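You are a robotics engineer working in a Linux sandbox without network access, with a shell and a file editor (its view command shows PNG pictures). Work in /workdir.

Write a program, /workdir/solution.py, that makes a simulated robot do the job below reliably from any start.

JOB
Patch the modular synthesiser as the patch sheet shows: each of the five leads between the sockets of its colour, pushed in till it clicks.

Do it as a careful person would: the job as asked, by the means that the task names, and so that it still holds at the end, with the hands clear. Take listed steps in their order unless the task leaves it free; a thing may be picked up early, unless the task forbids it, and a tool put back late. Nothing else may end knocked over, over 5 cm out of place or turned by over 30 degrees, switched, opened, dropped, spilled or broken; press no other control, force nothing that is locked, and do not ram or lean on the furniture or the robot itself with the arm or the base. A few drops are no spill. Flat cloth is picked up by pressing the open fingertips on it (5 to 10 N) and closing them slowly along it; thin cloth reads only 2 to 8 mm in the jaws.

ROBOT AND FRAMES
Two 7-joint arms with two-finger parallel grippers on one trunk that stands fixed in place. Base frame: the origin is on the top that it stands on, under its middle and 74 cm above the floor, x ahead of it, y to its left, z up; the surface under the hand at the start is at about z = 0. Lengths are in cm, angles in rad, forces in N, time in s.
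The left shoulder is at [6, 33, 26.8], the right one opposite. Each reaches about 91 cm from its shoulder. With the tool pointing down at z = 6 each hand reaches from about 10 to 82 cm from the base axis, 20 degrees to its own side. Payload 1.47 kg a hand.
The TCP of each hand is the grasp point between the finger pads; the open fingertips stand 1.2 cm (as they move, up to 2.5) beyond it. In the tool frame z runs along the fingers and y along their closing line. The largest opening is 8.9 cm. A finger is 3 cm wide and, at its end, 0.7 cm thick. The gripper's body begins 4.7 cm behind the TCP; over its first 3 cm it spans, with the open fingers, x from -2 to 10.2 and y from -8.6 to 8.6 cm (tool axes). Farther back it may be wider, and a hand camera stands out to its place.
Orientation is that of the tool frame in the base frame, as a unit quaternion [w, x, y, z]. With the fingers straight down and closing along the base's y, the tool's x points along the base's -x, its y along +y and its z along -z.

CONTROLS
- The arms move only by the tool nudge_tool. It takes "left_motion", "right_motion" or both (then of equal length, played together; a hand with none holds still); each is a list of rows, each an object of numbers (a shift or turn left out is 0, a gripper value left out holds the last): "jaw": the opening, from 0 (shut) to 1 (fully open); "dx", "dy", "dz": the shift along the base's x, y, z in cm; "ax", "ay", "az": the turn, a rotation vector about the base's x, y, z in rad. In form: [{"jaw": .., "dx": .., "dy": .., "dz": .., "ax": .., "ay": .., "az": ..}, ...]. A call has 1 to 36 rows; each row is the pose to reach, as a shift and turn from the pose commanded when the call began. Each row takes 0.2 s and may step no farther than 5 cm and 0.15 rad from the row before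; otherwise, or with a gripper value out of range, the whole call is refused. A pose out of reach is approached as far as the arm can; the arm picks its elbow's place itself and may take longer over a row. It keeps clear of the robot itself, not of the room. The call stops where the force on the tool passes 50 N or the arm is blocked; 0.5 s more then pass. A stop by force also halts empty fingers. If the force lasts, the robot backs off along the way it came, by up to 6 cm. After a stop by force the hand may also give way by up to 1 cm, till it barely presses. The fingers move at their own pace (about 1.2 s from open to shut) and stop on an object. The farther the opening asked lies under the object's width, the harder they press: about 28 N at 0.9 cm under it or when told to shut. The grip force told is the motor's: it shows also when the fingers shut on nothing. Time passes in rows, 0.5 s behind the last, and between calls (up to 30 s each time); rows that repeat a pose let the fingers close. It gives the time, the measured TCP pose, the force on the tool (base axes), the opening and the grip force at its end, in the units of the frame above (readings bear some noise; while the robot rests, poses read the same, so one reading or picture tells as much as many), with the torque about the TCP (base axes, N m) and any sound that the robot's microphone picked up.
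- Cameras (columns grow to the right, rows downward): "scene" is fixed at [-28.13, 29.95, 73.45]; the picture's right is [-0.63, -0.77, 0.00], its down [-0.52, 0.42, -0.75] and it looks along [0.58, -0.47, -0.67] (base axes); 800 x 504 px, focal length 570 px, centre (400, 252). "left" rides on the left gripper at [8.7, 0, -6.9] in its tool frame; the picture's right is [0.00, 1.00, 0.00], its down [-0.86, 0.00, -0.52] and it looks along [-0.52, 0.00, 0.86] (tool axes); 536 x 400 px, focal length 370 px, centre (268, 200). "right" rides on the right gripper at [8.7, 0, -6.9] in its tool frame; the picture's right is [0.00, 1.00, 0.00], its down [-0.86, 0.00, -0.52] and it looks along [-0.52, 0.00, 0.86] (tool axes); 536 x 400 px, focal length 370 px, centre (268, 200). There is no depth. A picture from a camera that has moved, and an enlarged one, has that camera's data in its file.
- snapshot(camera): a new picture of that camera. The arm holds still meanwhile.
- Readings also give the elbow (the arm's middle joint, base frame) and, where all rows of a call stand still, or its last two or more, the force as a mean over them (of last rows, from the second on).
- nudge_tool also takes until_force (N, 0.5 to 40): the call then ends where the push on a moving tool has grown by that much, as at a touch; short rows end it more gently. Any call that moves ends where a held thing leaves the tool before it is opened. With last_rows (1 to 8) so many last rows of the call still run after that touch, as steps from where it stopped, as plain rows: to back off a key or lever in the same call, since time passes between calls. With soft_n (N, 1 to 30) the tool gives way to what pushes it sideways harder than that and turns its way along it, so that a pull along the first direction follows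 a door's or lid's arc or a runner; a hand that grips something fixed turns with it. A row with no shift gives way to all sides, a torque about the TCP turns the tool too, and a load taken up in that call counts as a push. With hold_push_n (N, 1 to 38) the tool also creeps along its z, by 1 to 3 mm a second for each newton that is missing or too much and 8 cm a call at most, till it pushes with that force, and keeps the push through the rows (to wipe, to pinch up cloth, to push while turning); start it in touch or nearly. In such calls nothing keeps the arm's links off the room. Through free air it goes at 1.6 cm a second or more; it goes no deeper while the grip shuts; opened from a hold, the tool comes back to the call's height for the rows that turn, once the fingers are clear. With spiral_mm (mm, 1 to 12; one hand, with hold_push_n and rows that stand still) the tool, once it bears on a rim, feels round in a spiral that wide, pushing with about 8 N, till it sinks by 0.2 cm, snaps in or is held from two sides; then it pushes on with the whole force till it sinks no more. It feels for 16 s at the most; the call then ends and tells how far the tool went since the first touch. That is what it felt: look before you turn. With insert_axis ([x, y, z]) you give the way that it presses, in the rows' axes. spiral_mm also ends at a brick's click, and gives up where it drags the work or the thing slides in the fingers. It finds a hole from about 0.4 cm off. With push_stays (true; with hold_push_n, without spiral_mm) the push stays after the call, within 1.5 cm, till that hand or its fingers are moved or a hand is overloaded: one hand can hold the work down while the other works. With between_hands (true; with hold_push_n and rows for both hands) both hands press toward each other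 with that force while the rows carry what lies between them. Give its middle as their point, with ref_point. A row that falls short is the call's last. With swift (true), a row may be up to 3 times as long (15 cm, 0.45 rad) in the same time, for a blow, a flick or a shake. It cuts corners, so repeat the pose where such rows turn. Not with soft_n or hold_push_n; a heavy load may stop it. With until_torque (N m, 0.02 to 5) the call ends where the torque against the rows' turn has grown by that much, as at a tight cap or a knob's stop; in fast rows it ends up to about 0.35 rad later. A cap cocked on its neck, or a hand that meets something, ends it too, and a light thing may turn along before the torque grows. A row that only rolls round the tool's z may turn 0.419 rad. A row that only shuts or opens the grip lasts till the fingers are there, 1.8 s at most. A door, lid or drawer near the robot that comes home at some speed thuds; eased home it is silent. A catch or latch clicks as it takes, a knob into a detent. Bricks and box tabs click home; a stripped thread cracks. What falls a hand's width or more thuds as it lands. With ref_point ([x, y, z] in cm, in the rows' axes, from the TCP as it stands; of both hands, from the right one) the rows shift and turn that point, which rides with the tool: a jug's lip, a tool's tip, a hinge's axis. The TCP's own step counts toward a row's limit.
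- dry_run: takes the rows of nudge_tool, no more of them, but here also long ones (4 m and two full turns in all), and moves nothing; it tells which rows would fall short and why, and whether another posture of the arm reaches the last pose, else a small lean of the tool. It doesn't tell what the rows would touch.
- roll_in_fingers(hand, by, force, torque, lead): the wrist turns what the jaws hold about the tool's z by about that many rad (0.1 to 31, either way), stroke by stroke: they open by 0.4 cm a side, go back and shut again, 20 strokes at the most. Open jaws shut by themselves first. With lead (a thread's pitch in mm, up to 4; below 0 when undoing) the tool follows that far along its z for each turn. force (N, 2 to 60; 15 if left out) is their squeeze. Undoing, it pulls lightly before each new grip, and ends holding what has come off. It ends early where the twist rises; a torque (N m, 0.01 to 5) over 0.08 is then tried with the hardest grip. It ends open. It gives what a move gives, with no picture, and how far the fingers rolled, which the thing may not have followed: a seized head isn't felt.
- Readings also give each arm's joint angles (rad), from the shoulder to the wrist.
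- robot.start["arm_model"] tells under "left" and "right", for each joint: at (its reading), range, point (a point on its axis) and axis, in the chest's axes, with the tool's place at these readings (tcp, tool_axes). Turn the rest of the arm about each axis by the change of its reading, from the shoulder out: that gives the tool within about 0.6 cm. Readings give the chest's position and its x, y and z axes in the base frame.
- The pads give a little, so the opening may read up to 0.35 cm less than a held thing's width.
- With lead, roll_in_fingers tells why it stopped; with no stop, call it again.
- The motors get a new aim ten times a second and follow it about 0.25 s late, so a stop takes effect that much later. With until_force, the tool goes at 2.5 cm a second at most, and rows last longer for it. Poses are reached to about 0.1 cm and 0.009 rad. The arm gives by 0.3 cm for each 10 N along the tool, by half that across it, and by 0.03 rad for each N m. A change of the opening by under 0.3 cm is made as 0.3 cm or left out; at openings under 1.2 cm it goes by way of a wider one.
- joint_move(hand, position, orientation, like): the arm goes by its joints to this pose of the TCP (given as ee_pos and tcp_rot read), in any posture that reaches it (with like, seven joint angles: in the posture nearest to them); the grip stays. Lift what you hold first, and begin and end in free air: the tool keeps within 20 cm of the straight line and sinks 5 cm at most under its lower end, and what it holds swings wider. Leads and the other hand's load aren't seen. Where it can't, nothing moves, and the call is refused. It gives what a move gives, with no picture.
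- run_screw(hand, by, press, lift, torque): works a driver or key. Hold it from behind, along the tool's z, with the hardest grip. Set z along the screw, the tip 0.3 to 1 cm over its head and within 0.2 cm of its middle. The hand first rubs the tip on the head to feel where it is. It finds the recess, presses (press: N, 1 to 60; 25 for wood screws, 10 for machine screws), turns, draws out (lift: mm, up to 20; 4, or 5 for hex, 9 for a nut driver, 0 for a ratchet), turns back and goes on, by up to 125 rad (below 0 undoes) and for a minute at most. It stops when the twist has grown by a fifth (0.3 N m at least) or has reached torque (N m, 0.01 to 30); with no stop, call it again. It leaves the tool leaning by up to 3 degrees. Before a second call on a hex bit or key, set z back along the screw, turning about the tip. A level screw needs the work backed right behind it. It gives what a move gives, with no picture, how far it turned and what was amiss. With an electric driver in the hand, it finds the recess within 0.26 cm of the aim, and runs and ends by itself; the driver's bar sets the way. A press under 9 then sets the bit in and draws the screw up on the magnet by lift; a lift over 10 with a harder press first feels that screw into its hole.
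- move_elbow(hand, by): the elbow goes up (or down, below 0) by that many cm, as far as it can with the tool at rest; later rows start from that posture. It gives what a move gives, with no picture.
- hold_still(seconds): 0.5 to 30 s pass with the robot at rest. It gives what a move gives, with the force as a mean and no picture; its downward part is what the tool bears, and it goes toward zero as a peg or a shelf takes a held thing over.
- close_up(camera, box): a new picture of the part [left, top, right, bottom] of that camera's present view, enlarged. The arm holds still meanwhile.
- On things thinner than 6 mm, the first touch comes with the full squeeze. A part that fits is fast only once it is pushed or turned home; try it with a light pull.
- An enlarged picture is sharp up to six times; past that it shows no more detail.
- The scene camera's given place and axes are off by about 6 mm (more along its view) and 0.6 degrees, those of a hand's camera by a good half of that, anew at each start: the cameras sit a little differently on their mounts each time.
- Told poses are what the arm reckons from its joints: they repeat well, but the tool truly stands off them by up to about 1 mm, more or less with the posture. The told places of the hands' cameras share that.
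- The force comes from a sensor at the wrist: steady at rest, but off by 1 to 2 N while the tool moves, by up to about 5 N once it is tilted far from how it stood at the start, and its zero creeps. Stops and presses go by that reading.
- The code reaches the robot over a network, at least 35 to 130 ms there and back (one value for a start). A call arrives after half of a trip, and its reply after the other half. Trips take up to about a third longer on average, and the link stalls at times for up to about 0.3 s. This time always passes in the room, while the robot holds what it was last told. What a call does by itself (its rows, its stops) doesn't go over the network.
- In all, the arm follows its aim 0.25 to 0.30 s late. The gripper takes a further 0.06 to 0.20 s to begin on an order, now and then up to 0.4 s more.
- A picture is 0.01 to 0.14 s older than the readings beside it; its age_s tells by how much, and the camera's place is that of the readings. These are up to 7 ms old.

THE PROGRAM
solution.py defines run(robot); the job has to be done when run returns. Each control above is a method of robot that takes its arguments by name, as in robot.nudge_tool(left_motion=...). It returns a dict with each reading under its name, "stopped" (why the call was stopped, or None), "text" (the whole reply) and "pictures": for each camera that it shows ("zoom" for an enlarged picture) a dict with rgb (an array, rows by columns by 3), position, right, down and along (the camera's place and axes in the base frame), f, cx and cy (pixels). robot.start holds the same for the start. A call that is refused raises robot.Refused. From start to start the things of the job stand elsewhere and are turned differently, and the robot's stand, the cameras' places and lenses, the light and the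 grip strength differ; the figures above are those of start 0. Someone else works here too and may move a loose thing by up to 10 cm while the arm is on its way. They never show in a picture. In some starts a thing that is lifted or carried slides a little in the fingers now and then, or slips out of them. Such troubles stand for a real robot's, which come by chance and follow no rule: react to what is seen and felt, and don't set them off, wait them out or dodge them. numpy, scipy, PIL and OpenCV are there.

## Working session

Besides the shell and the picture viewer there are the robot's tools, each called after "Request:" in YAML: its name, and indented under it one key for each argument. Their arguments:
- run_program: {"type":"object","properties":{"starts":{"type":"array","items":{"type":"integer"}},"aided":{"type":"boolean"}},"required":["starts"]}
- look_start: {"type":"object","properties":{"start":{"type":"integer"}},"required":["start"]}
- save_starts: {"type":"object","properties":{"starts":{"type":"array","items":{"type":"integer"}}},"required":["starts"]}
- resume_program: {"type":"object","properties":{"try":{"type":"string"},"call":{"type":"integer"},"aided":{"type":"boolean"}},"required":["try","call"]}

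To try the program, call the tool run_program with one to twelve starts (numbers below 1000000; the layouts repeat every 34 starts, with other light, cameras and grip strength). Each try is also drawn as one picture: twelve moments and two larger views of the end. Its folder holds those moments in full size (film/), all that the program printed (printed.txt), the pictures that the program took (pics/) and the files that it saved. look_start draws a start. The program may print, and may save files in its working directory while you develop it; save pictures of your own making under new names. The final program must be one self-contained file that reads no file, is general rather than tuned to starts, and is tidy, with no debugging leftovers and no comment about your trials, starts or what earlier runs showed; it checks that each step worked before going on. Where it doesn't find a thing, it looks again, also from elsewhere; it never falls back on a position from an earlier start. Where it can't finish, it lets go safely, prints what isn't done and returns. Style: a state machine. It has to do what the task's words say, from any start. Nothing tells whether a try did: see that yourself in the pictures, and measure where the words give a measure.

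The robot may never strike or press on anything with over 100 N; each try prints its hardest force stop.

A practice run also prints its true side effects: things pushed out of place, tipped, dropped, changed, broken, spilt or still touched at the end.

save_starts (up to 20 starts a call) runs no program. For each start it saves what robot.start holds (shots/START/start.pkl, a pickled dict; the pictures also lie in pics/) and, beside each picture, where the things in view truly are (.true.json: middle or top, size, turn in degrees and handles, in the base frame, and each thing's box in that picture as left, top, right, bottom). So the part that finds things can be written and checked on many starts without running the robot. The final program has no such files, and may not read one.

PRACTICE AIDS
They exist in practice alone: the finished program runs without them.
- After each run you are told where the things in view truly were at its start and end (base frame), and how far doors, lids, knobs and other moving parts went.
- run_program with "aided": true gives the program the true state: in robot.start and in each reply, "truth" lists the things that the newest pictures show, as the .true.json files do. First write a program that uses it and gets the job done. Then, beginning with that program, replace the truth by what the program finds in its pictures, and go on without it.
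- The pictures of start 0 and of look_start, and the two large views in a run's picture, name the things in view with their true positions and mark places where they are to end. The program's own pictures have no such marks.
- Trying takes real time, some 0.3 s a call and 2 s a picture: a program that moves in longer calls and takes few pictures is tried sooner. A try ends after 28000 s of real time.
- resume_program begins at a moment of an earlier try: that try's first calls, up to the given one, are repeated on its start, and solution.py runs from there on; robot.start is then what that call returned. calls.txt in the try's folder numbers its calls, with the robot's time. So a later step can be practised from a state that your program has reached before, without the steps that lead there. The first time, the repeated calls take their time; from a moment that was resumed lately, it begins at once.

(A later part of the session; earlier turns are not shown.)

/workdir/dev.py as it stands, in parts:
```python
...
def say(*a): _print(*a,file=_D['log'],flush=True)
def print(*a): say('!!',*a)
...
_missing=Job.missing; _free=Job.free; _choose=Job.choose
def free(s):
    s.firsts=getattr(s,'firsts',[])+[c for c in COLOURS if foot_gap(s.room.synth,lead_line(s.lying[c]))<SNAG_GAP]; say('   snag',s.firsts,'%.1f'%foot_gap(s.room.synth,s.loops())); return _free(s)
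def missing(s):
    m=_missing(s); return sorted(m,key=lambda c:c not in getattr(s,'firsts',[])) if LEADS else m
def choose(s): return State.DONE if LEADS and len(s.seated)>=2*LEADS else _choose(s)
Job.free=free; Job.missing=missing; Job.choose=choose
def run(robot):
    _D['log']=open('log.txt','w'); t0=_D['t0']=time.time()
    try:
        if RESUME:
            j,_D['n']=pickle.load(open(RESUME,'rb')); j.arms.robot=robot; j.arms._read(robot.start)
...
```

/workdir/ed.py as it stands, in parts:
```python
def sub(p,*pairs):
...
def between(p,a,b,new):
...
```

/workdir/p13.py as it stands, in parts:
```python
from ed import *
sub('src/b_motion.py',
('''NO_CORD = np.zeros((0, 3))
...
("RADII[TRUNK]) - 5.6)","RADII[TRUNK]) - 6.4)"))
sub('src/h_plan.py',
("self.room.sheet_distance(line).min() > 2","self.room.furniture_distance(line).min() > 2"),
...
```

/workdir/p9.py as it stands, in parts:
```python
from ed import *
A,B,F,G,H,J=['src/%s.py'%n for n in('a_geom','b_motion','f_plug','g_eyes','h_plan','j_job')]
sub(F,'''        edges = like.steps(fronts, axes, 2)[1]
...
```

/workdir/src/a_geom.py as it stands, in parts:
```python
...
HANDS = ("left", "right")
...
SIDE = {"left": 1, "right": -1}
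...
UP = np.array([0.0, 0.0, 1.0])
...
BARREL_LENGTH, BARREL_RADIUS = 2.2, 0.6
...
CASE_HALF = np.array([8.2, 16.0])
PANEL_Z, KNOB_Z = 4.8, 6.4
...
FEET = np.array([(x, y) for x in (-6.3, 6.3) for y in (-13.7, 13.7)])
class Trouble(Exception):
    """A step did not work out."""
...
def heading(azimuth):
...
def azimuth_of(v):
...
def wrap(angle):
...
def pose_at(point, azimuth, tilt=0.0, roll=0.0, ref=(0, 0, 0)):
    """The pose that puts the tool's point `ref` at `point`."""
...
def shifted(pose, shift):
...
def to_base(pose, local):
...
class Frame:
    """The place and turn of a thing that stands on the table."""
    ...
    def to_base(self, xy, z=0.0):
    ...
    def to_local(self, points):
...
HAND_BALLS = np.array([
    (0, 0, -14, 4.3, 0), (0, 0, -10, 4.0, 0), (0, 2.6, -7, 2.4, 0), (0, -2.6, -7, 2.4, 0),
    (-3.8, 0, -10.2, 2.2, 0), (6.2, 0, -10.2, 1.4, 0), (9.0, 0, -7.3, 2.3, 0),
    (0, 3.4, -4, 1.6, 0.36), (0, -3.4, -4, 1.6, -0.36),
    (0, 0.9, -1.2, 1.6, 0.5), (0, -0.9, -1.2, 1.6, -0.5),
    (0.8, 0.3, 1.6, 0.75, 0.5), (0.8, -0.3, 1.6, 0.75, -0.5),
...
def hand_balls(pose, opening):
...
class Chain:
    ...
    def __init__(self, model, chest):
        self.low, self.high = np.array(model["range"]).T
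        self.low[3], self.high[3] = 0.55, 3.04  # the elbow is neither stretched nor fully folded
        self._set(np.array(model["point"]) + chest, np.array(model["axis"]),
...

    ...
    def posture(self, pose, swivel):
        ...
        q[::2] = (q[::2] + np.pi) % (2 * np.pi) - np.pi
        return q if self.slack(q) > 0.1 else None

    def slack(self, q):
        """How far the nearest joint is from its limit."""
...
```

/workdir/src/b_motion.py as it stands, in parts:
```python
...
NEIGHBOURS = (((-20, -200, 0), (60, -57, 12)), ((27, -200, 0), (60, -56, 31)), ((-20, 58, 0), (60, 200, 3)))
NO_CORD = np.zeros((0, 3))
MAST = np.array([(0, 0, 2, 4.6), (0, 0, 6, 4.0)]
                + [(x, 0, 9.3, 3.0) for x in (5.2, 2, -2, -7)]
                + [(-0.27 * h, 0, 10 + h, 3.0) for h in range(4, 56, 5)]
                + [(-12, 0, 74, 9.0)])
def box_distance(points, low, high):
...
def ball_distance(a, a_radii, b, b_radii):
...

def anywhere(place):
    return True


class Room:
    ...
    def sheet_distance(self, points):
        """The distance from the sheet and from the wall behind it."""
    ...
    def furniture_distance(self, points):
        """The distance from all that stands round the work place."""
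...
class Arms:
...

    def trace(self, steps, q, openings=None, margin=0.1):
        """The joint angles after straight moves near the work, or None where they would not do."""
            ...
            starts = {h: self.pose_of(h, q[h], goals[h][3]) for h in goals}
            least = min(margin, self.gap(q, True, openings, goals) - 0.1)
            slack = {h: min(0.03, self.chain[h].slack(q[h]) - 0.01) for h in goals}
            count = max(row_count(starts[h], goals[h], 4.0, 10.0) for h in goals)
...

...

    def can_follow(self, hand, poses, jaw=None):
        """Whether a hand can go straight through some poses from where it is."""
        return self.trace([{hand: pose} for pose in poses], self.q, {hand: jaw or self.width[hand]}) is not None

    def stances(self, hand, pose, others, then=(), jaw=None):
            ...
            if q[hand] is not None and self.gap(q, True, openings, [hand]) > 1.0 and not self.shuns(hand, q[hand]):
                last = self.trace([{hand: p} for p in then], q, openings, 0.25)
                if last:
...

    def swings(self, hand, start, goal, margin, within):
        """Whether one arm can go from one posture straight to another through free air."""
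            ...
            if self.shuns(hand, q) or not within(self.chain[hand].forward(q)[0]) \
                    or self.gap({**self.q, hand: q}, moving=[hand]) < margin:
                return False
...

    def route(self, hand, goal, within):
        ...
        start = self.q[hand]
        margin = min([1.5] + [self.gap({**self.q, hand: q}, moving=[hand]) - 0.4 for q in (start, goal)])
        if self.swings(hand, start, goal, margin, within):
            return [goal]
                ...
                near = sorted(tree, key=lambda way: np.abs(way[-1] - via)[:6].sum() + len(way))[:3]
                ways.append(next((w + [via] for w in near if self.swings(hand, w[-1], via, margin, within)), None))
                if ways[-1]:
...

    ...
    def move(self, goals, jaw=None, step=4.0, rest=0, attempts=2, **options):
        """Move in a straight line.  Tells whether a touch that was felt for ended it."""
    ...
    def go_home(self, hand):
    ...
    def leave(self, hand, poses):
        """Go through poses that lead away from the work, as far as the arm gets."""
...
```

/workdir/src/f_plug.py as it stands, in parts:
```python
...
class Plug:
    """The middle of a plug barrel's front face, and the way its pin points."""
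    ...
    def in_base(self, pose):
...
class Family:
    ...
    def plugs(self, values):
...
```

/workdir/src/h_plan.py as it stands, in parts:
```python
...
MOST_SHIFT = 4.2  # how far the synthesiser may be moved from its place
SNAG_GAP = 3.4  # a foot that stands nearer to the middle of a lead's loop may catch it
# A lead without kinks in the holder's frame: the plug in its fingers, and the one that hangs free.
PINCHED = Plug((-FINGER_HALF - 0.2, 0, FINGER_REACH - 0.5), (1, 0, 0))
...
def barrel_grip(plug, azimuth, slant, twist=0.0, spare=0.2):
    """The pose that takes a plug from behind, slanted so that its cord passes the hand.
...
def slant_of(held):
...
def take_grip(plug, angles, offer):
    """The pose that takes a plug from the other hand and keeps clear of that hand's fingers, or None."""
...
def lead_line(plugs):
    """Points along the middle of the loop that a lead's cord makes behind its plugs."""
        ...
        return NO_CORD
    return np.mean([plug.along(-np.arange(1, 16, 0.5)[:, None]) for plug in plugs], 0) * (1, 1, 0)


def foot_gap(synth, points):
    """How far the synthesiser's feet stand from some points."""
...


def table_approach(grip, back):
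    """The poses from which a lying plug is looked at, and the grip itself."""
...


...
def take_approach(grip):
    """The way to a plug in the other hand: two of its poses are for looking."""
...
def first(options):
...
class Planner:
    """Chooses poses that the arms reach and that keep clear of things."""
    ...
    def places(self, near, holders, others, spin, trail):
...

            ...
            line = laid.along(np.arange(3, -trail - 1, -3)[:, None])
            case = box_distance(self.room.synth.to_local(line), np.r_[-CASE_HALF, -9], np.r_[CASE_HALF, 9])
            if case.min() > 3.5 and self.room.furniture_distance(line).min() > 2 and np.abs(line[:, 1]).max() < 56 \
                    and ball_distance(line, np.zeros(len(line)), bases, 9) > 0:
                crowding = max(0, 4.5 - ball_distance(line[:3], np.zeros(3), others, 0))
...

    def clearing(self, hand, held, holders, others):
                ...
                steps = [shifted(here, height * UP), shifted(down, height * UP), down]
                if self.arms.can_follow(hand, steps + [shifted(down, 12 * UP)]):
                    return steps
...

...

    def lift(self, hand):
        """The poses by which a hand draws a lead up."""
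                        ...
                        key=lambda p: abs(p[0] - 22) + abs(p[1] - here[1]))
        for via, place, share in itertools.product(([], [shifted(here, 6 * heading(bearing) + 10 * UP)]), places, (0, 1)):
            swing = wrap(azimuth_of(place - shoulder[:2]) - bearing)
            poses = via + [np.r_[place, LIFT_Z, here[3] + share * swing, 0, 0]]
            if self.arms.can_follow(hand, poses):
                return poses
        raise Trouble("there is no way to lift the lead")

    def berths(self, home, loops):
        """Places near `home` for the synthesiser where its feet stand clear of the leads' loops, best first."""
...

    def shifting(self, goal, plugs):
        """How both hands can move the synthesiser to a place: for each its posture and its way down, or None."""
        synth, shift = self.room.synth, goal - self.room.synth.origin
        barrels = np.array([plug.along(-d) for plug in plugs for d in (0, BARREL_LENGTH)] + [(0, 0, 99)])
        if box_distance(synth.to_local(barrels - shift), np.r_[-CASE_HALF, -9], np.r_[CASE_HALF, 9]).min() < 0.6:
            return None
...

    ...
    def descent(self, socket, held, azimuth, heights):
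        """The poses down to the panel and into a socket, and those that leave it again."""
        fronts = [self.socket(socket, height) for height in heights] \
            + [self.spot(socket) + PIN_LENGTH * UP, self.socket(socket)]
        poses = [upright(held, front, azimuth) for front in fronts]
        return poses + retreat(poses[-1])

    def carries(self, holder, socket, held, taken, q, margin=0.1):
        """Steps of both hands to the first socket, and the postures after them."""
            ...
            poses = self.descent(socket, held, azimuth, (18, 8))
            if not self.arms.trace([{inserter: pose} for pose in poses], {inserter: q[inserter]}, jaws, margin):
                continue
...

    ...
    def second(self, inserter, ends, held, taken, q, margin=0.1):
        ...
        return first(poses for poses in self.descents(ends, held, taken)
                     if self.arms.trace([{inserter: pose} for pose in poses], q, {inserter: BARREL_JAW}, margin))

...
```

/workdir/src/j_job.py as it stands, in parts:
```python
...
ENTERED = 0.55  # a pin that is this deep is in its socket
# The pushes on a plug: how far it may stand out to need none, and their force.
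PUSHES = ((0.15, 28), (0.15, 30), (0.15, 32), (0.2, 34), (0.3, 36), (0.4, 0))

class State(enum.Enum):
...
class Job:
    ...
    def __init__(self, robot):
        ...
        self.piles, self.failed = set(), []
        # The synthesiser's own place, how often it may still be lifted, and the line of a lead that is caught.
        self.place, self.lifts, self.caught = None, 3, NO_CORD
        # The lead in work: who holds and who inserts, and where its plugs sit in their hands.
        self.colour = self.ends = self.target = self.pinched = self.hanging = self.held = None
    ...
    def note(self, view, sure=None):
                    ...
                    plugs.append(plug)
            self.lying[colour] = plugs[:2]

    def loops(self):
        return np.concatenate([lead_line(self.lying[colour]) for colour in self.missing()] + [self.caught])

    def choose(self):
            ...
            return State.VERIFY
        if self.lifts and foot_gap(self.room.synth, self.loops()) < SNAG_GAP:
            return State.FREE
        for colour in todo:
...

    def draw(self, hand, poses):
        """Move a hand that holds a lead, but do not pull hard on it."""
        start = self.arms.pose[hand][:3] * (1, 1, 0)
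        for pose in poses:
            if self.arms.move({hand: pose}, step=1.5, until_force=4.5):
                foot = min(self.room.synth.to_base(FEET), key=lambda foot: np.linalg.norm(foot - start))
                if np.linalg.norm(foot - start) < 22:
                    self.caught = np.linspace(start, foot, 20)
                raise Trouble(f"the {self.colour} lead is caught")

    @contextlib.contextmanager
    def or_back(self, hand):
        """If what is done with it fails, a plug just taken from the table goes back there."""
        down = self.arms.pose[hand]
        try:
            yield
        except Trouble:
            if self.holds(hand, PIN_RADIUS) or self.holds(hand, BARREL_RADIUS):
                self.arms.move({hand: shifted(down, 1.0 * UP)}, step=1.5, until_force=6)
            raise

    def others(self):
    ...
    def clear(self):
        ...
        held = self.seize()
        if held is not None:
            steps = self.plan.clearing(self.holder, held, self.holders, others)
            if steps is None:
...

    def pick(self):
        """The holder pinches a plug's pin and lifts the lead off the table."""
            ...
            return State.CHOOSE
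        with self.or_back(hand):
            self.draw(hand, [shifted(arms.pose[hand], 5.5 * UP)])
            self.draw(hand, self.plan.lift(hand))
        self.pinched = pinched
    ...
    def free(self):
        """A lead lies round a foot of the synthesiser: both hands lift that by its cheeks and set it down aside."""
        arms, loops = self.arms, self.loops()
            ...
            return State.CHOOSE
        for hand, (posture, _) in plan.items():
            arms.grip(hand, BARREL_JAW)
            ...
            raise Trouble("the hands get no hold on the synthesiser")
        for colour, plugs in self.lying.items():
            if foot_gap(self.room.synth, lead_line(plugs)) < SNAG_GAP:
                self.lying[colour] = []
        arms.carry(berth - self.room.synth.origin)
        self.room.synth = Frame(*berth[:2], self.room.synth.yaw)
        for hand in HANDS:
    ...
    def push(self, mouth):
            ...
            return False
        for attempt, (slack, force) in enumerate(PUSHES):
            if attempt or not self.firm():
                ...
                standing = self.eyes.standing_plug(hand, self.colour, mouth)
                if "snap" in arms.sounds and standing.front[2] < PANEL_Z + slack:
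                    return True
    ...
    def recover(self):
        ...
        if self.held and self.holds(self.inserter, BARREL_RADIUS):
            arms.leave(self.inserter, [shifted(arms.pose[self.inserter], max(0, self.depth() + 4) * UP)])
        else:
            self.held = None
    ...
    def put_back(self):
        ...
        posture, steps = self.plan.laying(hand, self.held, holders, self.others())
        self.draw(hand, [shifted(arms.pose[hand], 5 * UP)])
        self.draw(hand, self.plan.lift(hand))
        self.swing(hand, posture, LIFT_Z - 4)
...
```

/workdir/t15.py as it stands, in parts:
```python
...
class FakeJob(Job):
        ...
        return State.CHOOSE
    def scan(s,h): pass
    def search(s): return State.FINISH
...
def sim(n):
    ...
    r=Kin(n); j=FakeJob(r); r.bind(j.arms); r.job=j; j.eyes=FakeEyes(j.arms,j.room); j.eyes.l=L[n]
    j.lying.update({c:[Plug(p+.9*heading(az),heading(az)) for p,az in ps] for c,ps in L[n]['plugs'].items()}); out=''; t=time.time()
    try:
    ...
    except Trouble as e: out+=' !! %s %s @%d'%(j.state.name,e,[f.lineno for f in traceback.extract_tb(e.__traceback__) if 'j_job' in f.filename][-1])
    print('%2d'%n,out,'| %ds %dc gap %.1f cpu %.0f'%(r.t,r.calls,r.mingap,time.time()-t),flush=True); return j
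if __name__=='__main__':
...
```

View /workdir/tmp/a.png

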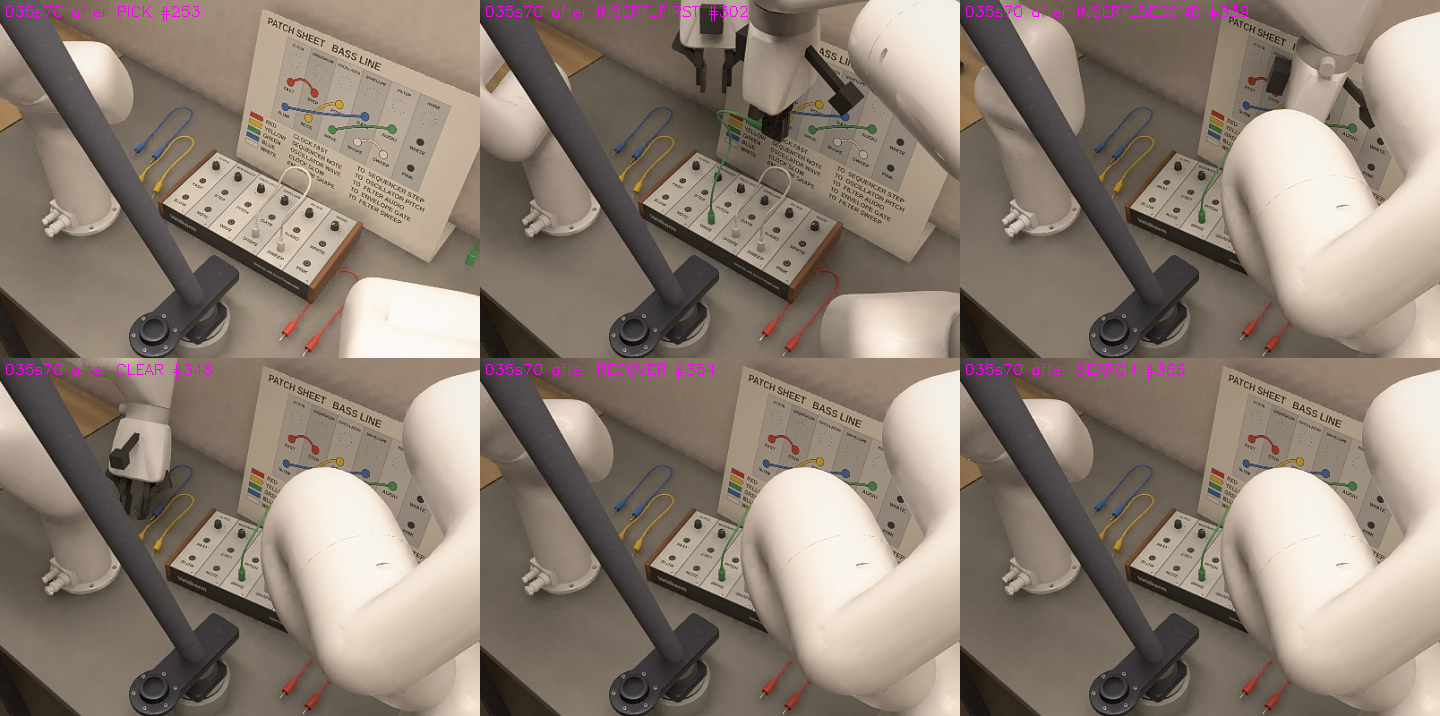

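```bash
cd /workdir && cat ed.py && cat > p14.py <<'EOF'
from ed import *
sub('a_geom','self.low[3], self.high[3] = 0.55, 3.04','self.low[3], self.high[3] = 0.55, 3.09')
sub('a_geom','return q if self.slack(q) > 0.1 else None','return q if self.slack(q) > 0.1 and q[3] < 2.94 else None')
sub('b_motion','''NO_CORD = np.zeros((0, 3))
''','''NO_CORD = np.zeros((0, 3))
# What is kept to spare, in cm from things and in rad from the joints' limits: in planning ahead, and in the move itself.
ROOMY, TIGHT = (0.25, 0.08), (0.05, 0.015)
''')
sub('b_motion','''def anywhere(place):''','''def case_gap(synth, points):
    """How far some points are from the synthesiser's outline, or (below 0) under it."""
    return box_distance(synth.to_local(points)[:, :2], -CASE_HALF, CASE_HALF).min(initial=99)


def anywhere(place):''')
sub('b_motion','def trace(self, steps, q, openings=None, margin=0.1):','def trace(self, steps, q, openings=None, spare=TIGHT):')
sub('b_motion','least = min(margin, self.gap','least = min(spare[0], self.gap')
sub('b_motion','slack = {h: min(0.03, self','slack = {h: min(spare[1], self')
sub('b_motion','''    def can_follow(self, hand, poses, jaw=None):''','''    def can_follow(self, hand, poses, jaw=None, spare=TIGHT):''')
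sub('b_motion','''        return self.trace([{hand: pose} for pose in poses], self.q, {hand: jaw or self.width[hand]}) is not None''',
'''        return bool(self.trace([{hand: pose} for pose in poses], self.q, {hand: jaw or self.width[hand]}, spare))''')
sub('b_motion','q, openings, 0.25)','q, openings, ROOMY)')
sub('b_motion','def swings(self, hand, start, goal, margin, within):','def swings(self, hand, start, goal, margins, within):')
sub('b_motion','''                    or self.gap({**self.q, hand: q}, moving=[hand]) < margin:''',
'''                    or any(self.gap({**self.q, hand: q}, hard, moving=[hand]) < margins[hard] for hard in margins):''')
sub('b_motion','''        margin = min([1.5] + [self.gap({**self.q, hand: q}, moving=[hand]) - 0.4 for q in (start, goal)])
        if self.swings(hand, start, goal, margin, within):''','''        # A way that begins or ends among the cords still keeps off all that is hard.
        margins = {hard: min([1.5] + [self.gap({**self.q, hand: q}, hard, moving=[hand]) - 0.4 for q in (start, goal)])
                   for hard in (False, True)}
        if margins[True] <= margins[False]:
            del margins[True]
        if self.swings(hand, start, goal, margins, within):''')
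sub('b_motion','w[-1], via, margin, within)','w[-1], via, margins, within)')

sub('h_plan','''SNAG_GAP = 3.4  # a foot that stands nearer to the middle of a lead's loop may catch it
''','''LOOP_RADIUS = 2.3  # a lead lies in a loop this far on either side of its middle line
''')
sub('h_plan','np.arange(1, 16, 0.5)','np.arange(3, 14.1, 0.5)')
between('h_plan','def foot_gap(','def table_approach(','''def snag_risk(synth, lines):
    """How likely the synthesiser is to hold leads fast: by a foot in or on a loop, and a little by covering it."""
    risk = 0
    for line in lines:
        gap = np.linalg.norm(synth.to_base(FEET)[:, None] - line, axis=-1).min() - LOOP_RADIUS
        risk += np.interp(gap, (0.5, 2.2, 3.5), (1, 0.06, 0)) + 0.015 * max(0, LOOP_RADIUS - case_gap(synth, line))
    return risk


''')
sub('h_plan','''            case = box_distance(self.room.synth.to_local(line), np.r_[-CASE_HALF, -9], np.r_[CASE_HALF, 9])
            if case.min() > 3.5 and self.room.furniture_distance(line).min() > 2 and np.abs(line[:, 1]).max() < 56 \\
                    and ball_distance(line, np.zeros(len(line)), bases, 9) > 0:''',
'''            if case_gap(self.room.synth, line) > 3.5 and self.room.furniture_distance(line).min() > 2 \\
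                    and np.abs(line[:, 1]).max() < 56 and ball_distance(line, np.zeros(len(line)), bases, 9) > 0:''')
sub('h_plan','if self.arms.can_follow(hand, steps + [shifted(down, 12 * UP)]):','if self.arms.can_follow(hand, steps + [shifted(down, 12 * UP)], spare=ROOMY):')
sub('h_plan','''        for via, place, share in itertools.product(([], [shifted(here, 6 * heading(bearing) + 10 * UP)]), places, (0, 1)):''',
'''        vias = [], [shifted(here, 6 * heading(bearing) + 10 * UP)], [shifted(here, 8 * heading(bearing))]
        for spare, via, place, share in itertools.product((ROOMY, TIGHT), vias, places, (0, 1)):''')
sub('h_plan','''            if self.arms.can_follow(hand, poses):
                return poses
        raise Trouble("there is no way to lift''','''            if self.arms.can_follow(hand, poses, spare=spare):
                return poses
        raise Trouble("there is no way to lift''')
sub('h_plan','''    def lift(self, hand):''','''    def drawing_out(self, hand, held, line):
        """The poses that draw a lead along the table from under the case, where it would jam if it were lifted."""
        here, synth = self.arms.pose[hand], self.room.synth
        front = held.in_base(here).front
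        if case_gap(synth, line) > LOOP_RADIUS + 0.5 or np.linalg.norm(front - line[-1]) > 28:
            return []
        options = []
        for distance, off, share in itertools.product((20, 16, 12, 8), range(-90, 91, 15), (0, 0.5, 1)):
            azimuth = azimuth_of(front - line[-1]) + off
            goal = front + distance * heading(azimuth)
            askew = wrap(azimuth - azimuth_of(held.in_base(here).axis))
            far = pose_at(goal + 1.2 * UP, here[3] + share * askew, *here[4:], ref=held.front)
            if case_gap(synth, goal[None]) > case_gap(synth, front[None]) - 2:
                options.append((abs(askew) * (1.1 - share) / 25 - min(32, np.linalg.norm(goal - line[-1])), far))
        ways = ([shifted(here, 1.2 * UP), far, shifted(far, 4 * UP), shifted(here, 5.5 * UP)]
                for _, far in sorted(options, key=lambda option: option[0]))
        return first(poses for poses in ways if self.arms.can_follow(hand, poses, spare=ROOMY)) or []

    def lift(self, hand):''')
between('h_plan','    def berths(','    def shifting(','''    def berths(self, home, lines):
        """Places near `home` where the synthesiser is much less likely to hold a lead fast, best first."""
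        options = []
        for distance, azimuth in itertools.product((2.6, MOST_SHIFT), range(0, 360, 30)):
            berth = Frame(*(home + distance * heading(azimuth))[:2], self.room.synth.yaw)
            gain = snag_risk(self.room.synth, lines) - snag_risk(berth, lines)
            if gain > 0.3 and self.room.sheet_distance(berth.to_base(1.3 * FEET, 5)).min() > 1:
                options.append((abs(berth.origin[0] - home[0]) / 25 + distance / 100 - gain, berth.origin))
        return [place for _, place in sorted(options, key=lambda option: option[0])]

''')
sub('h_plan','if box_distance(synth.to_local(barrels - shift), np.r_[-CASE_HALF, -9], np.r_[CASE_HALF, 9]).min() < 0.6:','if case_gap(synth, barrels - shift) < 0.6:')
sub('h_plan','''for d in (0, BARREL_LENGTH)] + [(0, 0, 99)])''','''for d in (0, BARREL_LENGTH)]).reshape(-1, 3)''')
sub('h_plan','''        """The poses down to the panel and into a socket, and those that leave it again."""
        fronts = [self.socket(socket, height) for height in heights] \\''','''        """The poses down to the panel and into a socket, and those that leave it again.

        A second try comes in from the side, in case the first one has pressed a cord down.
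        """
        aside = 4 * heading(azimuth) * any(i == socket for i, _ in self.tried)
        fronts = [self.socket(socket, height) + aside for height in heights] \\''')
s=open('src/h_plan.py').read()
s=s.replace('margin=0.1','spare=TIGHT').replace('jaws, margin)','jaws, spare)').replace('BARREL_JAW}, margin)','BARREL_JAW}, spare)').replace(', 0.25)',', ROOMY)')
open('src/h_plan.py','w').write(s)

sub('j_job','''# The pushes on a plug: how far it may stand out to need none, and their force.
PUSHES = ((0.15, 28), (0.15, 30), (0.15, 32), (0.2, 34), (0.3, 36), (0.4, 0))''','''PUSHES = (28, 30, 32, 34, 0)  # the forces of the pushes on a plug, till it is home''')
sub('j_job','for attempt, (slack, force) in enumerate(PUSHES):','for attempt, force in enumerate(PUSHES):')
sub('j_job','standing.front[2] < PANEL_Z + slack:','standing.front[2] < PANEL_Z + 0.15 + 0.2 * (self.setbacks > 3):')
sub('j_job','''        # The synthesiser's own place, how often it may still be lifted, and the line of a lead that is caught.
        self.place, self.lifts, self.caught = None, 3, NO_CORD
''','''        # The middle lines of the leads' loops, whether a foot may hold one, and how often the lead in work has jammed.
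        self.loops, self.snagged, self.jams = {}, True, 0
        # The synthesiser's own place, and how often it may still be lifted.
        self.place, self.lifts = None, 3
''')
sub('j_job','''            self.lying[colour] = plugs[:2]

    def loops(self):
        return np.concatenate([lead_line(self.lying[colour]) for colour in self.missing()] + [self.caught])
''','''            self.lying[colour] = plugs[:2]
            if len(lead_line(plugs[:2])):
                self.loops[colour] = lead_line(plugs[:2])
''')
sub('j_job','''        if self.lifts and foot_gap(self.room.synth, self.loops()) < SNAG_GAP:
''','''        if self.snagged and self.lifts:
''')
between('j_job','    def draw(self','    @contextlib','''    def draw(self, hand, poses):
        """Move a hand that holds a lead, but do not pull hard on it.  If it jams twice, a foot may hold it."""
        for pose in poses:
            if self.arms.move({hand: pose}, step=1.5, until_force=6):
                self.jams += 1
                start = self.target[0].front * (1, 1, 0)
                foot = min(self.room.synth.to_base(FEET), key=lambda foot: np.linalg.norm(foot - start))
                if self.jams % 2 == 0 and np.linalg.norm(foot - start) < 22:
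                    self.loops[self.colour], self.snagged = np.linspace(start, foot, 20), True
                raise Trouble(f"the {self.colour} lead is caught")

    def draw_out(self, hand, held):
        self.draw(hand, self.plan.drawing_out(hand, held, self.loops.get(self.colour, NO_CORD)))

    def draw_up(self, hand):
        """Lift a lead till it hangs free."""
        self.draw(hand, self.plan.lift(hand))
        self.loops.pop(self.colour, None)
        self.jams = 0

''')
between('j_job','''        if held is not None:
            steps = self.plan.clearing(''','    def pick(self)','''        if held is None:
            return State.CHOOSE
        with self.or_back(self.holder):
            self.draw_out(self.holder, held)
            steps = self.plan.clearing(self.holder, held, self.holders, others)
            if steps:
                self.set_down(self.holder, held, steps)
                return State.CHOOSE
        self.held, self.holder, self.inserter = held, self.inserter, self.holder
        return State.PUT_BACK

''')
sub('j_job','''        with self.or_back(hand):
            self.draw(hand, [shifted(arms.pose[hand], 5.5 * UP)])
            self.draw(hand, self.plan.lift(hand))''','''        above = shifted(arms.pose[hand], 5.5 * UP)
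        with self.or_back(hand):
            self.draw_out(hand, pinched)
            self.draw(hand, [above])
            self.draw_up(hand)''')
between('j_job','''        """A lead lies round a foot''','''        for hand, (posture, _) in plan.items():''','''        """Where a foot of the synthesiser may hold a lead, both hands lift it by its cheeks and set it down aside."""
        arms = self.arms
        for berth in self.plan.berths(self.place, self.loops.values()):
            plan = self.plan.shifting(berth, self.others())
            if plan:
                break
        else:
            self.snagged = False
            return State.CHOOSE
        self.lifts -= 1
        for hand in HANDS:
            arms.go_home(hand)
''')
sub('j_job','''        for colour, plugs in self.lying.items():
            if foot_gap(self.room.synth, lead_line(plugs)) < SNAG_GAP:
                self.lying[colour] = []
''','')
sub('j_job','self.room.synth = Frame(*berth[:2], self.room.synth.yaw)','self.room.synth, self.snagged = Frame(*berth[:2], self.room.synth.yaw), False')
sub('j_job','''        self.draw(hand, [shifted(arms.pose[hand], 5 * UP)])
        self.draw(hand, self.plan.lift(hand))''','''        if arms.pose[hand][2] < 12:
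            arms.leave(hand, [shifted(arms.pose[hand], 5 * UP)])
        self.draw_up(hand)''')
sub('j_job','''            arms.leave(self.inserter, [shifted(arms.pose[self.inserter], max(0, self.depth() + 4) * UP)])
''','''            heard = set(arms.sounds)
            arms.leave(self.inserter, [shifted(arms.pose[self.inserter], max(0, self.depth() + 4) * UP)])
            arms.sounds = heard
''')
EOF
python p14.py && grep -n "0\.25\|margin\b" src/h_plan.py src/j_job.py | cut -c1-150; python t76.py 2>&1 | grep "carries\|^runs" | cut -c1-120
```

```text
def sub(p,*pairs):
    if isinstance(pairs[0],str): pairs=[pairs]
    s=open(p).read()
    for a,b in pairs:
        assert a in s,(p,a); s=s.replace(a,b)
    open(p,'w').write(s)
def between(p,a,b,new):
    s=open(p).read(); i=s.index(a); j=s.index(b,i) if b else len(s); open(p,'w').write(s[:i]+new+s[j:])
runs/035_start99/job119.pk slant 24.0 [-0.09 -0.    3.43] {'left': array([ 22.,  10.,  52., 450.,  -0.,   0.]), 'right':
  carries 0 []
runs/035_start99/job151.pk slant 26.3 [0.09 0.   3.47] {'left': array([ 29.,   7.,  52., 405.,  -0.,   0.]), 'right': ar
  carries 0 []
runs/035_start76/job082.pk slant 24.3 [ 0.04 -0.    3.46] {'left': array([ 22.,  18.,  52., 450.,  -0.,   0.]), 'right':
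  carries 0 []Traceback (most recent call last):
  File "/workdir/p14.py", line 2, in <module>
    sub('a_geom','self.low[3], self.high[3] = 0.55, 3.04','self.low[3], self.high[3] = 0.55, 3.09')
    ~~~^^^^^^^^^^^^^^^^^^^^^^^^^^^^^^^^^^^^^^^^^^^^^^^^^^^^^^^^^^^^^^^^^^^^^^^^^^^^^^^^^^^^^^^^^^^^
  File "/workdir/ed.py", line 3, in sub
    s=open(p).read()
      ~~~~^^^
FileNotFoundError: [Errno 2] No such file or directory: 'a_geom'
```

```bash
cd /workdir && cat > ed.py <<'EOF'
import os
def path(p): return p if os.path.exists(p) else 'src/%s.py'%p
def sub(p,*pairs):
    p=path(p)
    if isinstance(pairs[0],str): pairs=[pairs]
    s=open(p).read()
    for a,b in pairs:
        assert a in s,(p,a); s=s.replace(a,b)
    open(p,'w').write(s)
def between(p,a,b,new):
    p=path(p); s=open(p).read(); i=s.index(a); j=s.index(b,i) if b else len(s); open(p,'w').write(s[:i]+new+s[j:])
EOF
python p14.py && grep -n "0\.25\|margin\b" src/h_plan.py src/j_job.py | cut -c1-150; python t76.py 2>&1 | grep "carries" | cut -c1-120
cat > t82.py <<'EOF'
from t80 import *
for D in sorted(glob.glob('runs/035*')):
    L=open(D+'/log.txt').read().split('\n')
    for i,l in enumerate(L):
        if 'turned in the fingers' in l:
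            n2=int(L[i+1].split()[1][1:]); n=[int(x.split()[1][1:]) for x in L[:i] if x.startswith('TAKE')][-1]
            j=job(D+'/job%03d.pk'%n); k=job(D+'/job%03d.pk'%n2); a=k.arms
            offer,ang,_=first(j.plan.takes(j.holder,j.ends,j.seated,j.pinched,j.arms.q)); plug=k.pinched.in_base(a.pose[k.holder])
            g=take_grip(plug,ang,a.pose[k.holder]); r=HAND_BALLS[:,3]
            print(D[5:],n,k.pinched.front,k.pinched.axis,'None %s'%[round(ball_distance(hand_balls(barrel_grip(plug,*ang,s),2.6),r,hand_balls(a.pose[k.holder],.4),r),2) for s in(.2,.45,.7)] if g is None else why(a,[{k.inserter:p} for p in take_approach(g)[3:]],a.q,{k.inserter:2.6},.05)+' %s'%a.can_follow(k.inserter,take_approach(g)[3:],2.6))
EOF
python t82.py 2>&1 | cut -c1-170
```

```text
src/j_job.py:478:        above = pose_at(mouth + 0.25 * UP, arms.pose[hand][3], slant, ref=self.held.along(PIN_LENGTH))
  carries 0 []
  carries 1 [True]
  carries 0 []
035_start70 163 [-1.59  0.06  1.96] [ 0.95 -0.    0.3 ] None [np.float64(-2.49), np.float64(-2.24), np.float64(-1.99)]
035_start70 730 [-1.5   0.13  1.99] [ 1.  -0.   0.1] None [np.float64(-0.16), np.float64(0.09), np.float64(0.34)]
035_start76 404 [-1.51  0.02  2.09] [ 0.99 -0.    0.16] None [np.float64(-0.97), np.float64(-0.72), np.float64(-0.47)]
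035_start80 518 [-1.64  0.03  1.69] [ 0.95 -0.    0.3 ] None [np.float64(-2.3), np.float64(-2.06), np.float64(-1.81)]
035_start87 331 [-1.57 -0.02  2.05] [0.98 0.   0.21] None [np.float64(-1.46), np.float64(-1.21), np.float64(-0.96)]
035_start93 278 [-1.69 -0.05  2.22] [ 0.96 -0.02  0.26] ok True
035_start95 306 [-1.63 -0.    2.2 ] [0.99 0.   0.13] None [np.float64(-0.42), np.float64(-0.17), np.float64(0.08)]
```

```bash
cd /workdir && cat > t76.py <<'EOF'
from t80 import *
for f in('runs/035_start99/job119.pk','runs/035_start99/job151.pk','runs/035_start76/job082.pk'):
    j=job(f); a=j.arms; P=j.plan; s=j.ends[0]; h=j.inserter
    for c in a.chain.values(): c.high[3]=3.09
    print(f,'slant %.1f'%slant_of(j.held),a.q[h],j.room.synth.origin,j.room.synth.yaw)
    C=list(P.carries(j.holder,s,j.held,j.seated,a.q)); print('  carries',len(C),[bool(first(P.takes(j.holder,j.ends,j.seated,j.pinched,q))) for _,q in C])
    for az in P.azimuths(s,j.held,P.socket(s)+(0,SIDE[j.holder],0),j.seated)[:5]:
        poses=P.descent(s,j.held,az,(18,8)); print('   az %.0f'%az,why(a,[{h:p} for p in poses],{h:a.q[h]},{h:2.6},.05))
EOF
python t76.py 2>&1 | cut -c1-170
```

```text
runs/035_start99/job119.pk slant 24.0 [ 0.76 -0.79  0.16  2.74  0.45  0.85  2.22] [ 22.82 -13.79   0.  ] -8.410534156155412
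  carries 1 [True]
   az -90 step 1 J4 3.12
   az -110 step 0 gap -1.99 room 17.34 mast 23.17 self -1.99
   az -70 step 1 J4 3.13
   az -130 step 0 gap -0.25 room 18.03 mast 20.09 self -0.25
   az -50 step 2 J4 3.12
runs/035_start99/job151.pk slant 26.3 [ 0.78 -0.91  0.32  2.84  0.41  0.72  2.7 ] [ 22.82 -13.79   0.  ] -8.410534156155412
  carries 1 [True]
   az -90 step 1 J4 3.13
   az -110 step 0 gap -0.27 room 15.98 mast 20.85 self -0.27
   az -70 step 1 J4 3.13
   az -130 step 0 gap -0.78 room 15.14 mast 19.63 self -0.78
   az -50 step 2 J4 3.11
runs/035_start76/job082.pk slant 24.3 [ 0.95 -0.52  0.13  2.59  0.42  0.66  2.36] [17.87 -5.59  0.  ] 4.213330492124633
  carries 1 [True]
   az -90 step 1 J4 3.16
   az -110 step 1 J4 3.08
   az -70 step 1 J4 3.09
   az -130 step 0 J7 3.05
   az -50 step 1 J4 3.07
```

```bash
cd /workdir && python - <<'EOF'
from ed import *
between('dev.py','def free(s):','def missing(s):','''def free(s):
    s.firsts=getattr(s,'firsts',[c for c,l in s.loops.items() if case_gap(s.room.synth,l)<2.8]); say('   snag',s.firsts,{c:round(snag_risk(s.room.synth,[l]),2) for c,l in s.loops.items()}); return _free(s)
_do=Planner.drawing_out
def do(s,hand,held,line):
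    r=_do(s,hand,held,line)
    if len(line) and case_gap(s.room.synth,line)<2.8: say('   DRAW under %.1f'%case_gap(s.room.synth,line),r and (r[1]-r[0]).round())
    return r
Planner.drawing_out=do
''')
between('t15.py','    def free(s):','    def scan(s,h)','''    def free(s):
        b=first(b for b in s.plan.berths(s.place,s.loops.values()) if s.plan.shifting(b,s.others())); s.snagged=False; r=snag_risk(s.room.synth,s.loops.values())
        if r>.2: s.out+=' FREE %.2f %s'%(r,None if b is None else '%s %.2f'%((b-s.place)[:2].round(1),snag_risk(Frame(*b[:2],s.room.synth.yaw),s.loops.values())))
        if b is not None: s.room.synth=Frame(*b[:2],s.room.synth.yaw)
        return State.CHOOSE
    def draw_out(s,h,held):
        l=s.loops.get(s.colour,NO_CORD); r=s.plan.drawing_out(h,held,l)
        if case_gap(s.room.synth,l)<2.8: s.out+='<%.0f %s>'%(case_gap(s.room.synth,l),r and (r[1]-r[0])[[0,1,3]].round())
        s.draw(h,r)
''')
s=open('t15.py').read()
s=s.replace("out=''; t=time.time()","j.out=''; t=time.time(); j.loops={c:lead_line(p) for c,p in j.lying.items() if len(lead_line(p))}").replace(" out+="," j.out+=").replace("'%2d'%n,out,","'%2d'%n,j.out,")
open('t15.py','w').write(s)
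EOF
cat all15.sh; (timeout 420 python t15.py "[2,4,11,12,17]" > tmp/s1.txt 2>&1 & timeout 420 python t15.py "[32,31,24,25,3,13]" > tmp/s2.txt 2>&1; wait); cat tmp/s1.txt tmp/s2.txt | cut -c1-220
```

```text
export OMP_NUM_THREADS=1 OPENBLAS_NUM_THREADS=1; python t15.py "range(0,34,2)" > tmp/o0 & python t15.py "range(1,34,2)" > tmp/o1; wait; sort -n tmp/o0 tmp/o1
 2  FREE 1.07 [ 0.  -4.2] 0.25 *wL0/-38^ wL0/-8 *gR0/-25 gR *yL0/-38 yR *rR0/-25<-6 [-20.   2.  -4.]>^ rL-9/0 *bL0/-25 bR | 754s 391c gap 0.1 cpu 61
 4  FREE 1.07 [2.1 3.6] 0.33 *wL0/-38 wL *gR0/-25 gR *yL0/-38<2 [-16. -12.   0.]>^ yL rR<1 [-20.  -1.   0.]> *bL0/-25 bL0/-8 | 662s 347c gap 0.1 cpu 32
11  FREE 1.08 [ 0.  -4.2] 0.07 wL0/-8 *gR-12/-38 gR yR<1 []> rR *bL0/-25 bR | 616s 329c gap 0.2 cpu 23
12  FREE 0.80 [1.3 2.3] 0.12 wL16/-8 *gR0/-38 gR yL rR9/0<-0 [-20.  -1. -16.]> *bL0/-25<2 [  1.  20. -27.]>^ bR | 653s 334c gap 0.1 cpu 71
17  FREE 0.45 [ 0.  -2.6] 0.03 *wL0/-25 wL *gR0/-25^ gL yR<1 []> rR0/-8 *bL0/-38 bL | 646s 337c gap 0.1 cpu 29
32  FREE 1.08 [0.  4.2] 0.08 *wL0/-25 wL gR0/-8 yR<-3 []> *rR0/-38 rR *bL0/37 bR | 639s 338c gap 0.4 cpu 29
31  FREE 1.03 [-1.3 -2.3] 0.11 wL9/-8 *gR^ gL yL<3 [-8. -4. 27.]> *rR0/-25<2 []> rR<2 [  9.  -4. -89.]> *bL180/37 bR | 646s 338c gap 0.1 cpu 43
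24  FREE 1.05 [0.  4.2] 0.00 *wL0/-38 wL *gR0/37^ gL *yR yR rR bR | 661s 345c gap 0.2 cpu 52
25  FREE 1.04 [0.  4.2] 0.00 wL *gR0/-38^ gR yR *rR0/-25 rR *bL0/-25 bR | 640s 330c gap 0.1 cpu 49
 3  *gR0/-38 gR yR9/-8 *rR0/-38<1 [-14.   8.   0.]>^ rL-9/0 *bL0/-25^ bR | 596s 308c gap 0.1 cpu 78
13  FREE 0.36 [0.  2.6] 0.00 *wL0/-25 wL *gR0/-38 gR *yL0/-25 yL9/0 *rR0/-25^ rL-9/0 *bL0/37^ bL | 708s 372c gap 0.1 cpu 72
```

```bash
cd /workdir && sort -n tmp/o0 tmp/o1 | sed 's/  FREE ([^)]*) *[^)]*)[^)]*)*//' | grep -E "^ ?(2|3|4|11|12|13|17|24|25|31|32) " | cut -c1-150
cat > t83.py <<'EOF'
from t15 import *
from t80 import why
import collections
Job0=FakeJob
def draw_out(s,h,held):
    l=s.loops.get(s.colour,NO_CORD); a=s.arms; here=a.pose[h]; synth=s.room.synth; front=held.in_base(here).front
    print('  ',s.colour,h,here.round(0),a.q[h],'gap %.1f'%a.gap(a.q,True))
    for off in range(-90,91,30):
        o=[]
        for share in(0,1):
          for d in(8,16):
            az=azimuth_of(front-l[-1])+off; goal=front+d*heading(az); askew=wrap(az-azimuth_of(held.in_base(here).axis)); far=pose_at(goal+1.2*UP,here[3]+share*askew,*here[4:],ref=held.front)
            o.append(re.sub(r'room \S+ |step ','',why(a,[{h:p} for p in [shifted(here,1.2*UP),far,shifted(far,4*UP),shifted(here,5.5*UP)]],a.q,{h:.4},.25))[:22])
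        print('    ',off,'case %.0f'%(case_gap(synth,goal[None])-case_gap(synth,front[None])),o)
    raise Trouble('x')
FakeJob.draw_out=draw_out
_m=Job.missing; FakeJob.missing=lambda s:sorted(_m(s),key=lambda c:c!='yellow')
for n in(32,11): sim(n)
r=Kin(2); j=FakeJob(r); r.bind(j.arms); r.job=j; j.eyes=FakeEyes(j.arms,j.room); j.eyes.l=L[2]; j.lying.update({c:[Plug(p+.9*heading(az),heading(az)) for p,az in ps] for c,ps in L[2]['plugs'].items()}); j.loops={c:lead_line(p) for c,p in j.lying.items() if len(lead_line(p))}; j.survey()
for b in j.plan.berths(j.place,j.loops.values())[:5]: print(b-j.place,{c:round(snag_risk(Frame(*b[:2],j.room.synth.yaw),[l]),2) for c,l in j.loops.items()},bool(j.plan.shifting(b,j.others())))
EOF
python t83.py 2>&1 | sed 's/np.float64//g' | cut -c1-170
```

```text
 2  *wL0/-38^ wL0/-8 *gR0/-25 gR *yL0/-38 yR *rR0/-25^ rL-9/0 *bL0/-25 bL | 727s 380c gap 0.1 cpu 57
11  wL0/-8 *gR-12/-38 gR yR rR *bL0/-25 bR | 615s 329c gap 0.5 cpu 21
31  wL9/-8 *gR^ gL yL *rR0/-25^ rR *bL0/-52 bR | 661s 340c gap 0.1 cpu 52
25  wL *gR0/-38^ gR yL9/0 *rR0/-25 rR *bL0/-25 bL | 622s 322c gap 0.1 cpu 29
32  *wL0/-25 wL gR0/-8 yR *rR0/-38 rR *bL0/37 bR | 622s 329c gap 0.5 cpu 23
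 4  *wL0/-38 wL *gR0/-25 gR *yL0/-38^ yL *rR rL *bL0/-25 bL0/-8 | 682s 357c gap 0.1 cpu 41
24  *wL0/-38 wL *gR0/37^ gL *yR yR rR bR | 661s 345c gap 0.2 cpu 50
12  wL16/-8 *gR0/-38 gR yL rR9/0 *bL0/-25^ bR | 632s 323c gap 0.1 cpu 74
 3  *gR0/-38 gR yR9/-8 *rR0/-38^ rL-9/0 *bL0/-25^ bR | 589s 299c gap 0.1 cpu 70
13  *wL0/-25 wL *gR0/-38 gR yR9/-8 *rR0/-25 rR *bL0/37^ bR | 678s 359c gap 0.2 cpu 63
17  *wL0/-25 wL *gR0/-25 gR yR rR *bL0/-38 bL | 619s 324c gap 0.2 cpu 34
   yellow right [   8.   11.    3. -207.   -0.   -0.] [ 1.48  0.29  0.03  2.34 -0.02  0.51 -1.14] gap 2.6
     -90 case 2 ['1 gap -0.94 mast 7.61 ', '1 gap -1.58 mast 8.53 ', '1 gap 0.24 mast 4.86 s', '1 gap -1.15 mast 6.13 ']
     -60 case 7 ['1 gap -2.30 mast 6.44 ', '1 gap -0.29 mast 5.05 ', '1 gap -0.68 mast 4.87 ', '1 gap -2.88 mast 6.29 ']
     -30 case 11 ['1 gap -1.91 mast 4.50 ', '1 gap -0.09 mast 3.85 ', '1 gap -1.37 mast 4.44 ', '1 gap -0.24 mast 4.01 ']
     0 case 15 ['1 gap 0.01 mast 2.12 s', '1 gap -0.55 mast 2.03 ', '1 gap -0.14 mast 2.24 ', '1 gap -0.62 mast 2.11 ']
     30 case 16 ['1 gap -1.71 mast -1.71', '1 gap -1.71 mast -1.71', '1 gap -0.34 mast -0.34', '1 gap -0.94 mast -0.94']
     60 case 14 ['1 gap -2.87 mast -2.87', '1 gap -2.87 mast -2.87', '1 gap -0.76 mast -0.76', '1 gap -0.81 mast -0.81']
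     90 case 8 ['1 gap -2.37 mast -2.37', '1 gap -2.38 mast -2.38', '1 gap 0.12 mast 0.12 s', '1 gap 0.16 mast 0.16 s']
32  FREE 1.08 [0.  4.2] 0.08 yR !! PICK x @286 | 41s 23c gap 2.6 cpu 2
   yellow right [   9.   12.    3. -203.   -0.   -0.] [ 1.45  0.29  0.05  2.33 -0.03  0.52 -1.22] gap 2.5
     -90 case 11 ['1 gap -1.21 mast 8.13 ', '1 gap 0.25 mast 6.36 s', '1 gap -1.60 mast 6.21 ', '1 gap -1.07 mast 6.68 ']
     -60 case 14 ['1 gap 0.08 mast 5.18 s', '1 gap -0.47 mast 5.52 ', '1 gap -0.52 mast 5.37 ', '1 gap -2.69 mast 6.71 ']
     -30 case 16 ['1 gap -1.99 mast 4.78 ', '1 gap -0.21 mast 4.26 ', '1 gap -1.29 mast 4.80 ', '1 gap -0.37 mast 4.42 ']
     0 case 16 ['1 gap -0.01 mast 2.42 ', '1 gap -0.38 mast 2.24 ', '1 gap -0.17 mast 2.55 ', '1 gap -0.48 mast 2.32 ']
     30 case 13 ['1 gap -1.46 mast -1.46', '1 gap -1.47 mast -1.47', '1 gap 0.14 mast 0.14 s', '1 gap -0.55 mast -0.55']
     60 case 10 ['1 gap -2.15 mast -2.15', '1 gap -2.15 mast -2.15', '1 gap -0.05 mast -0.05', '1 gap -0.12 mast -0.12']
     90 case 4 ['1 gap -2.20 mast -2.20', '1 gap -2.21 mast -2.21', '1 gap -1.44 mast -1.44', '1 gap -1.07 mast -1.07']
11  FREE 1.08 [ 0.  -4.2] 0.07 yR !! PICK x @286 | 42s 24c gap 2.5 cpu 2
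[ 0.  -4.2  0. ] {'red': (0.25), 'yellow': (0.0), 'green': (0.0), 'blue': (0.0), 'white': (0.0)} True
[0.  4.2 0. ] {'red': (0.34), 'yellow': (0.0), 'green': (0.0), 'blue': (0.0), 'white': (0.0)} True
[ 2.1  -3.64  0.  ] {'red': (0.5), 'yellow': (0.0), 'green': (0.0), 'blue': (0.0), 'white': (0.0)} True
[-2.1  -3.64  0.  ] {'red': (0.58), 'yellow': (0.0), 'green': (0.0), 'blue': (0.0), 'white': (0.0)} True
[-2.1   3.64  0.  ] {'red': (0.63), 'yellow': (0.0), 'green': (0.0), 'blue': (0.0), 'white': (0.0)} True
```

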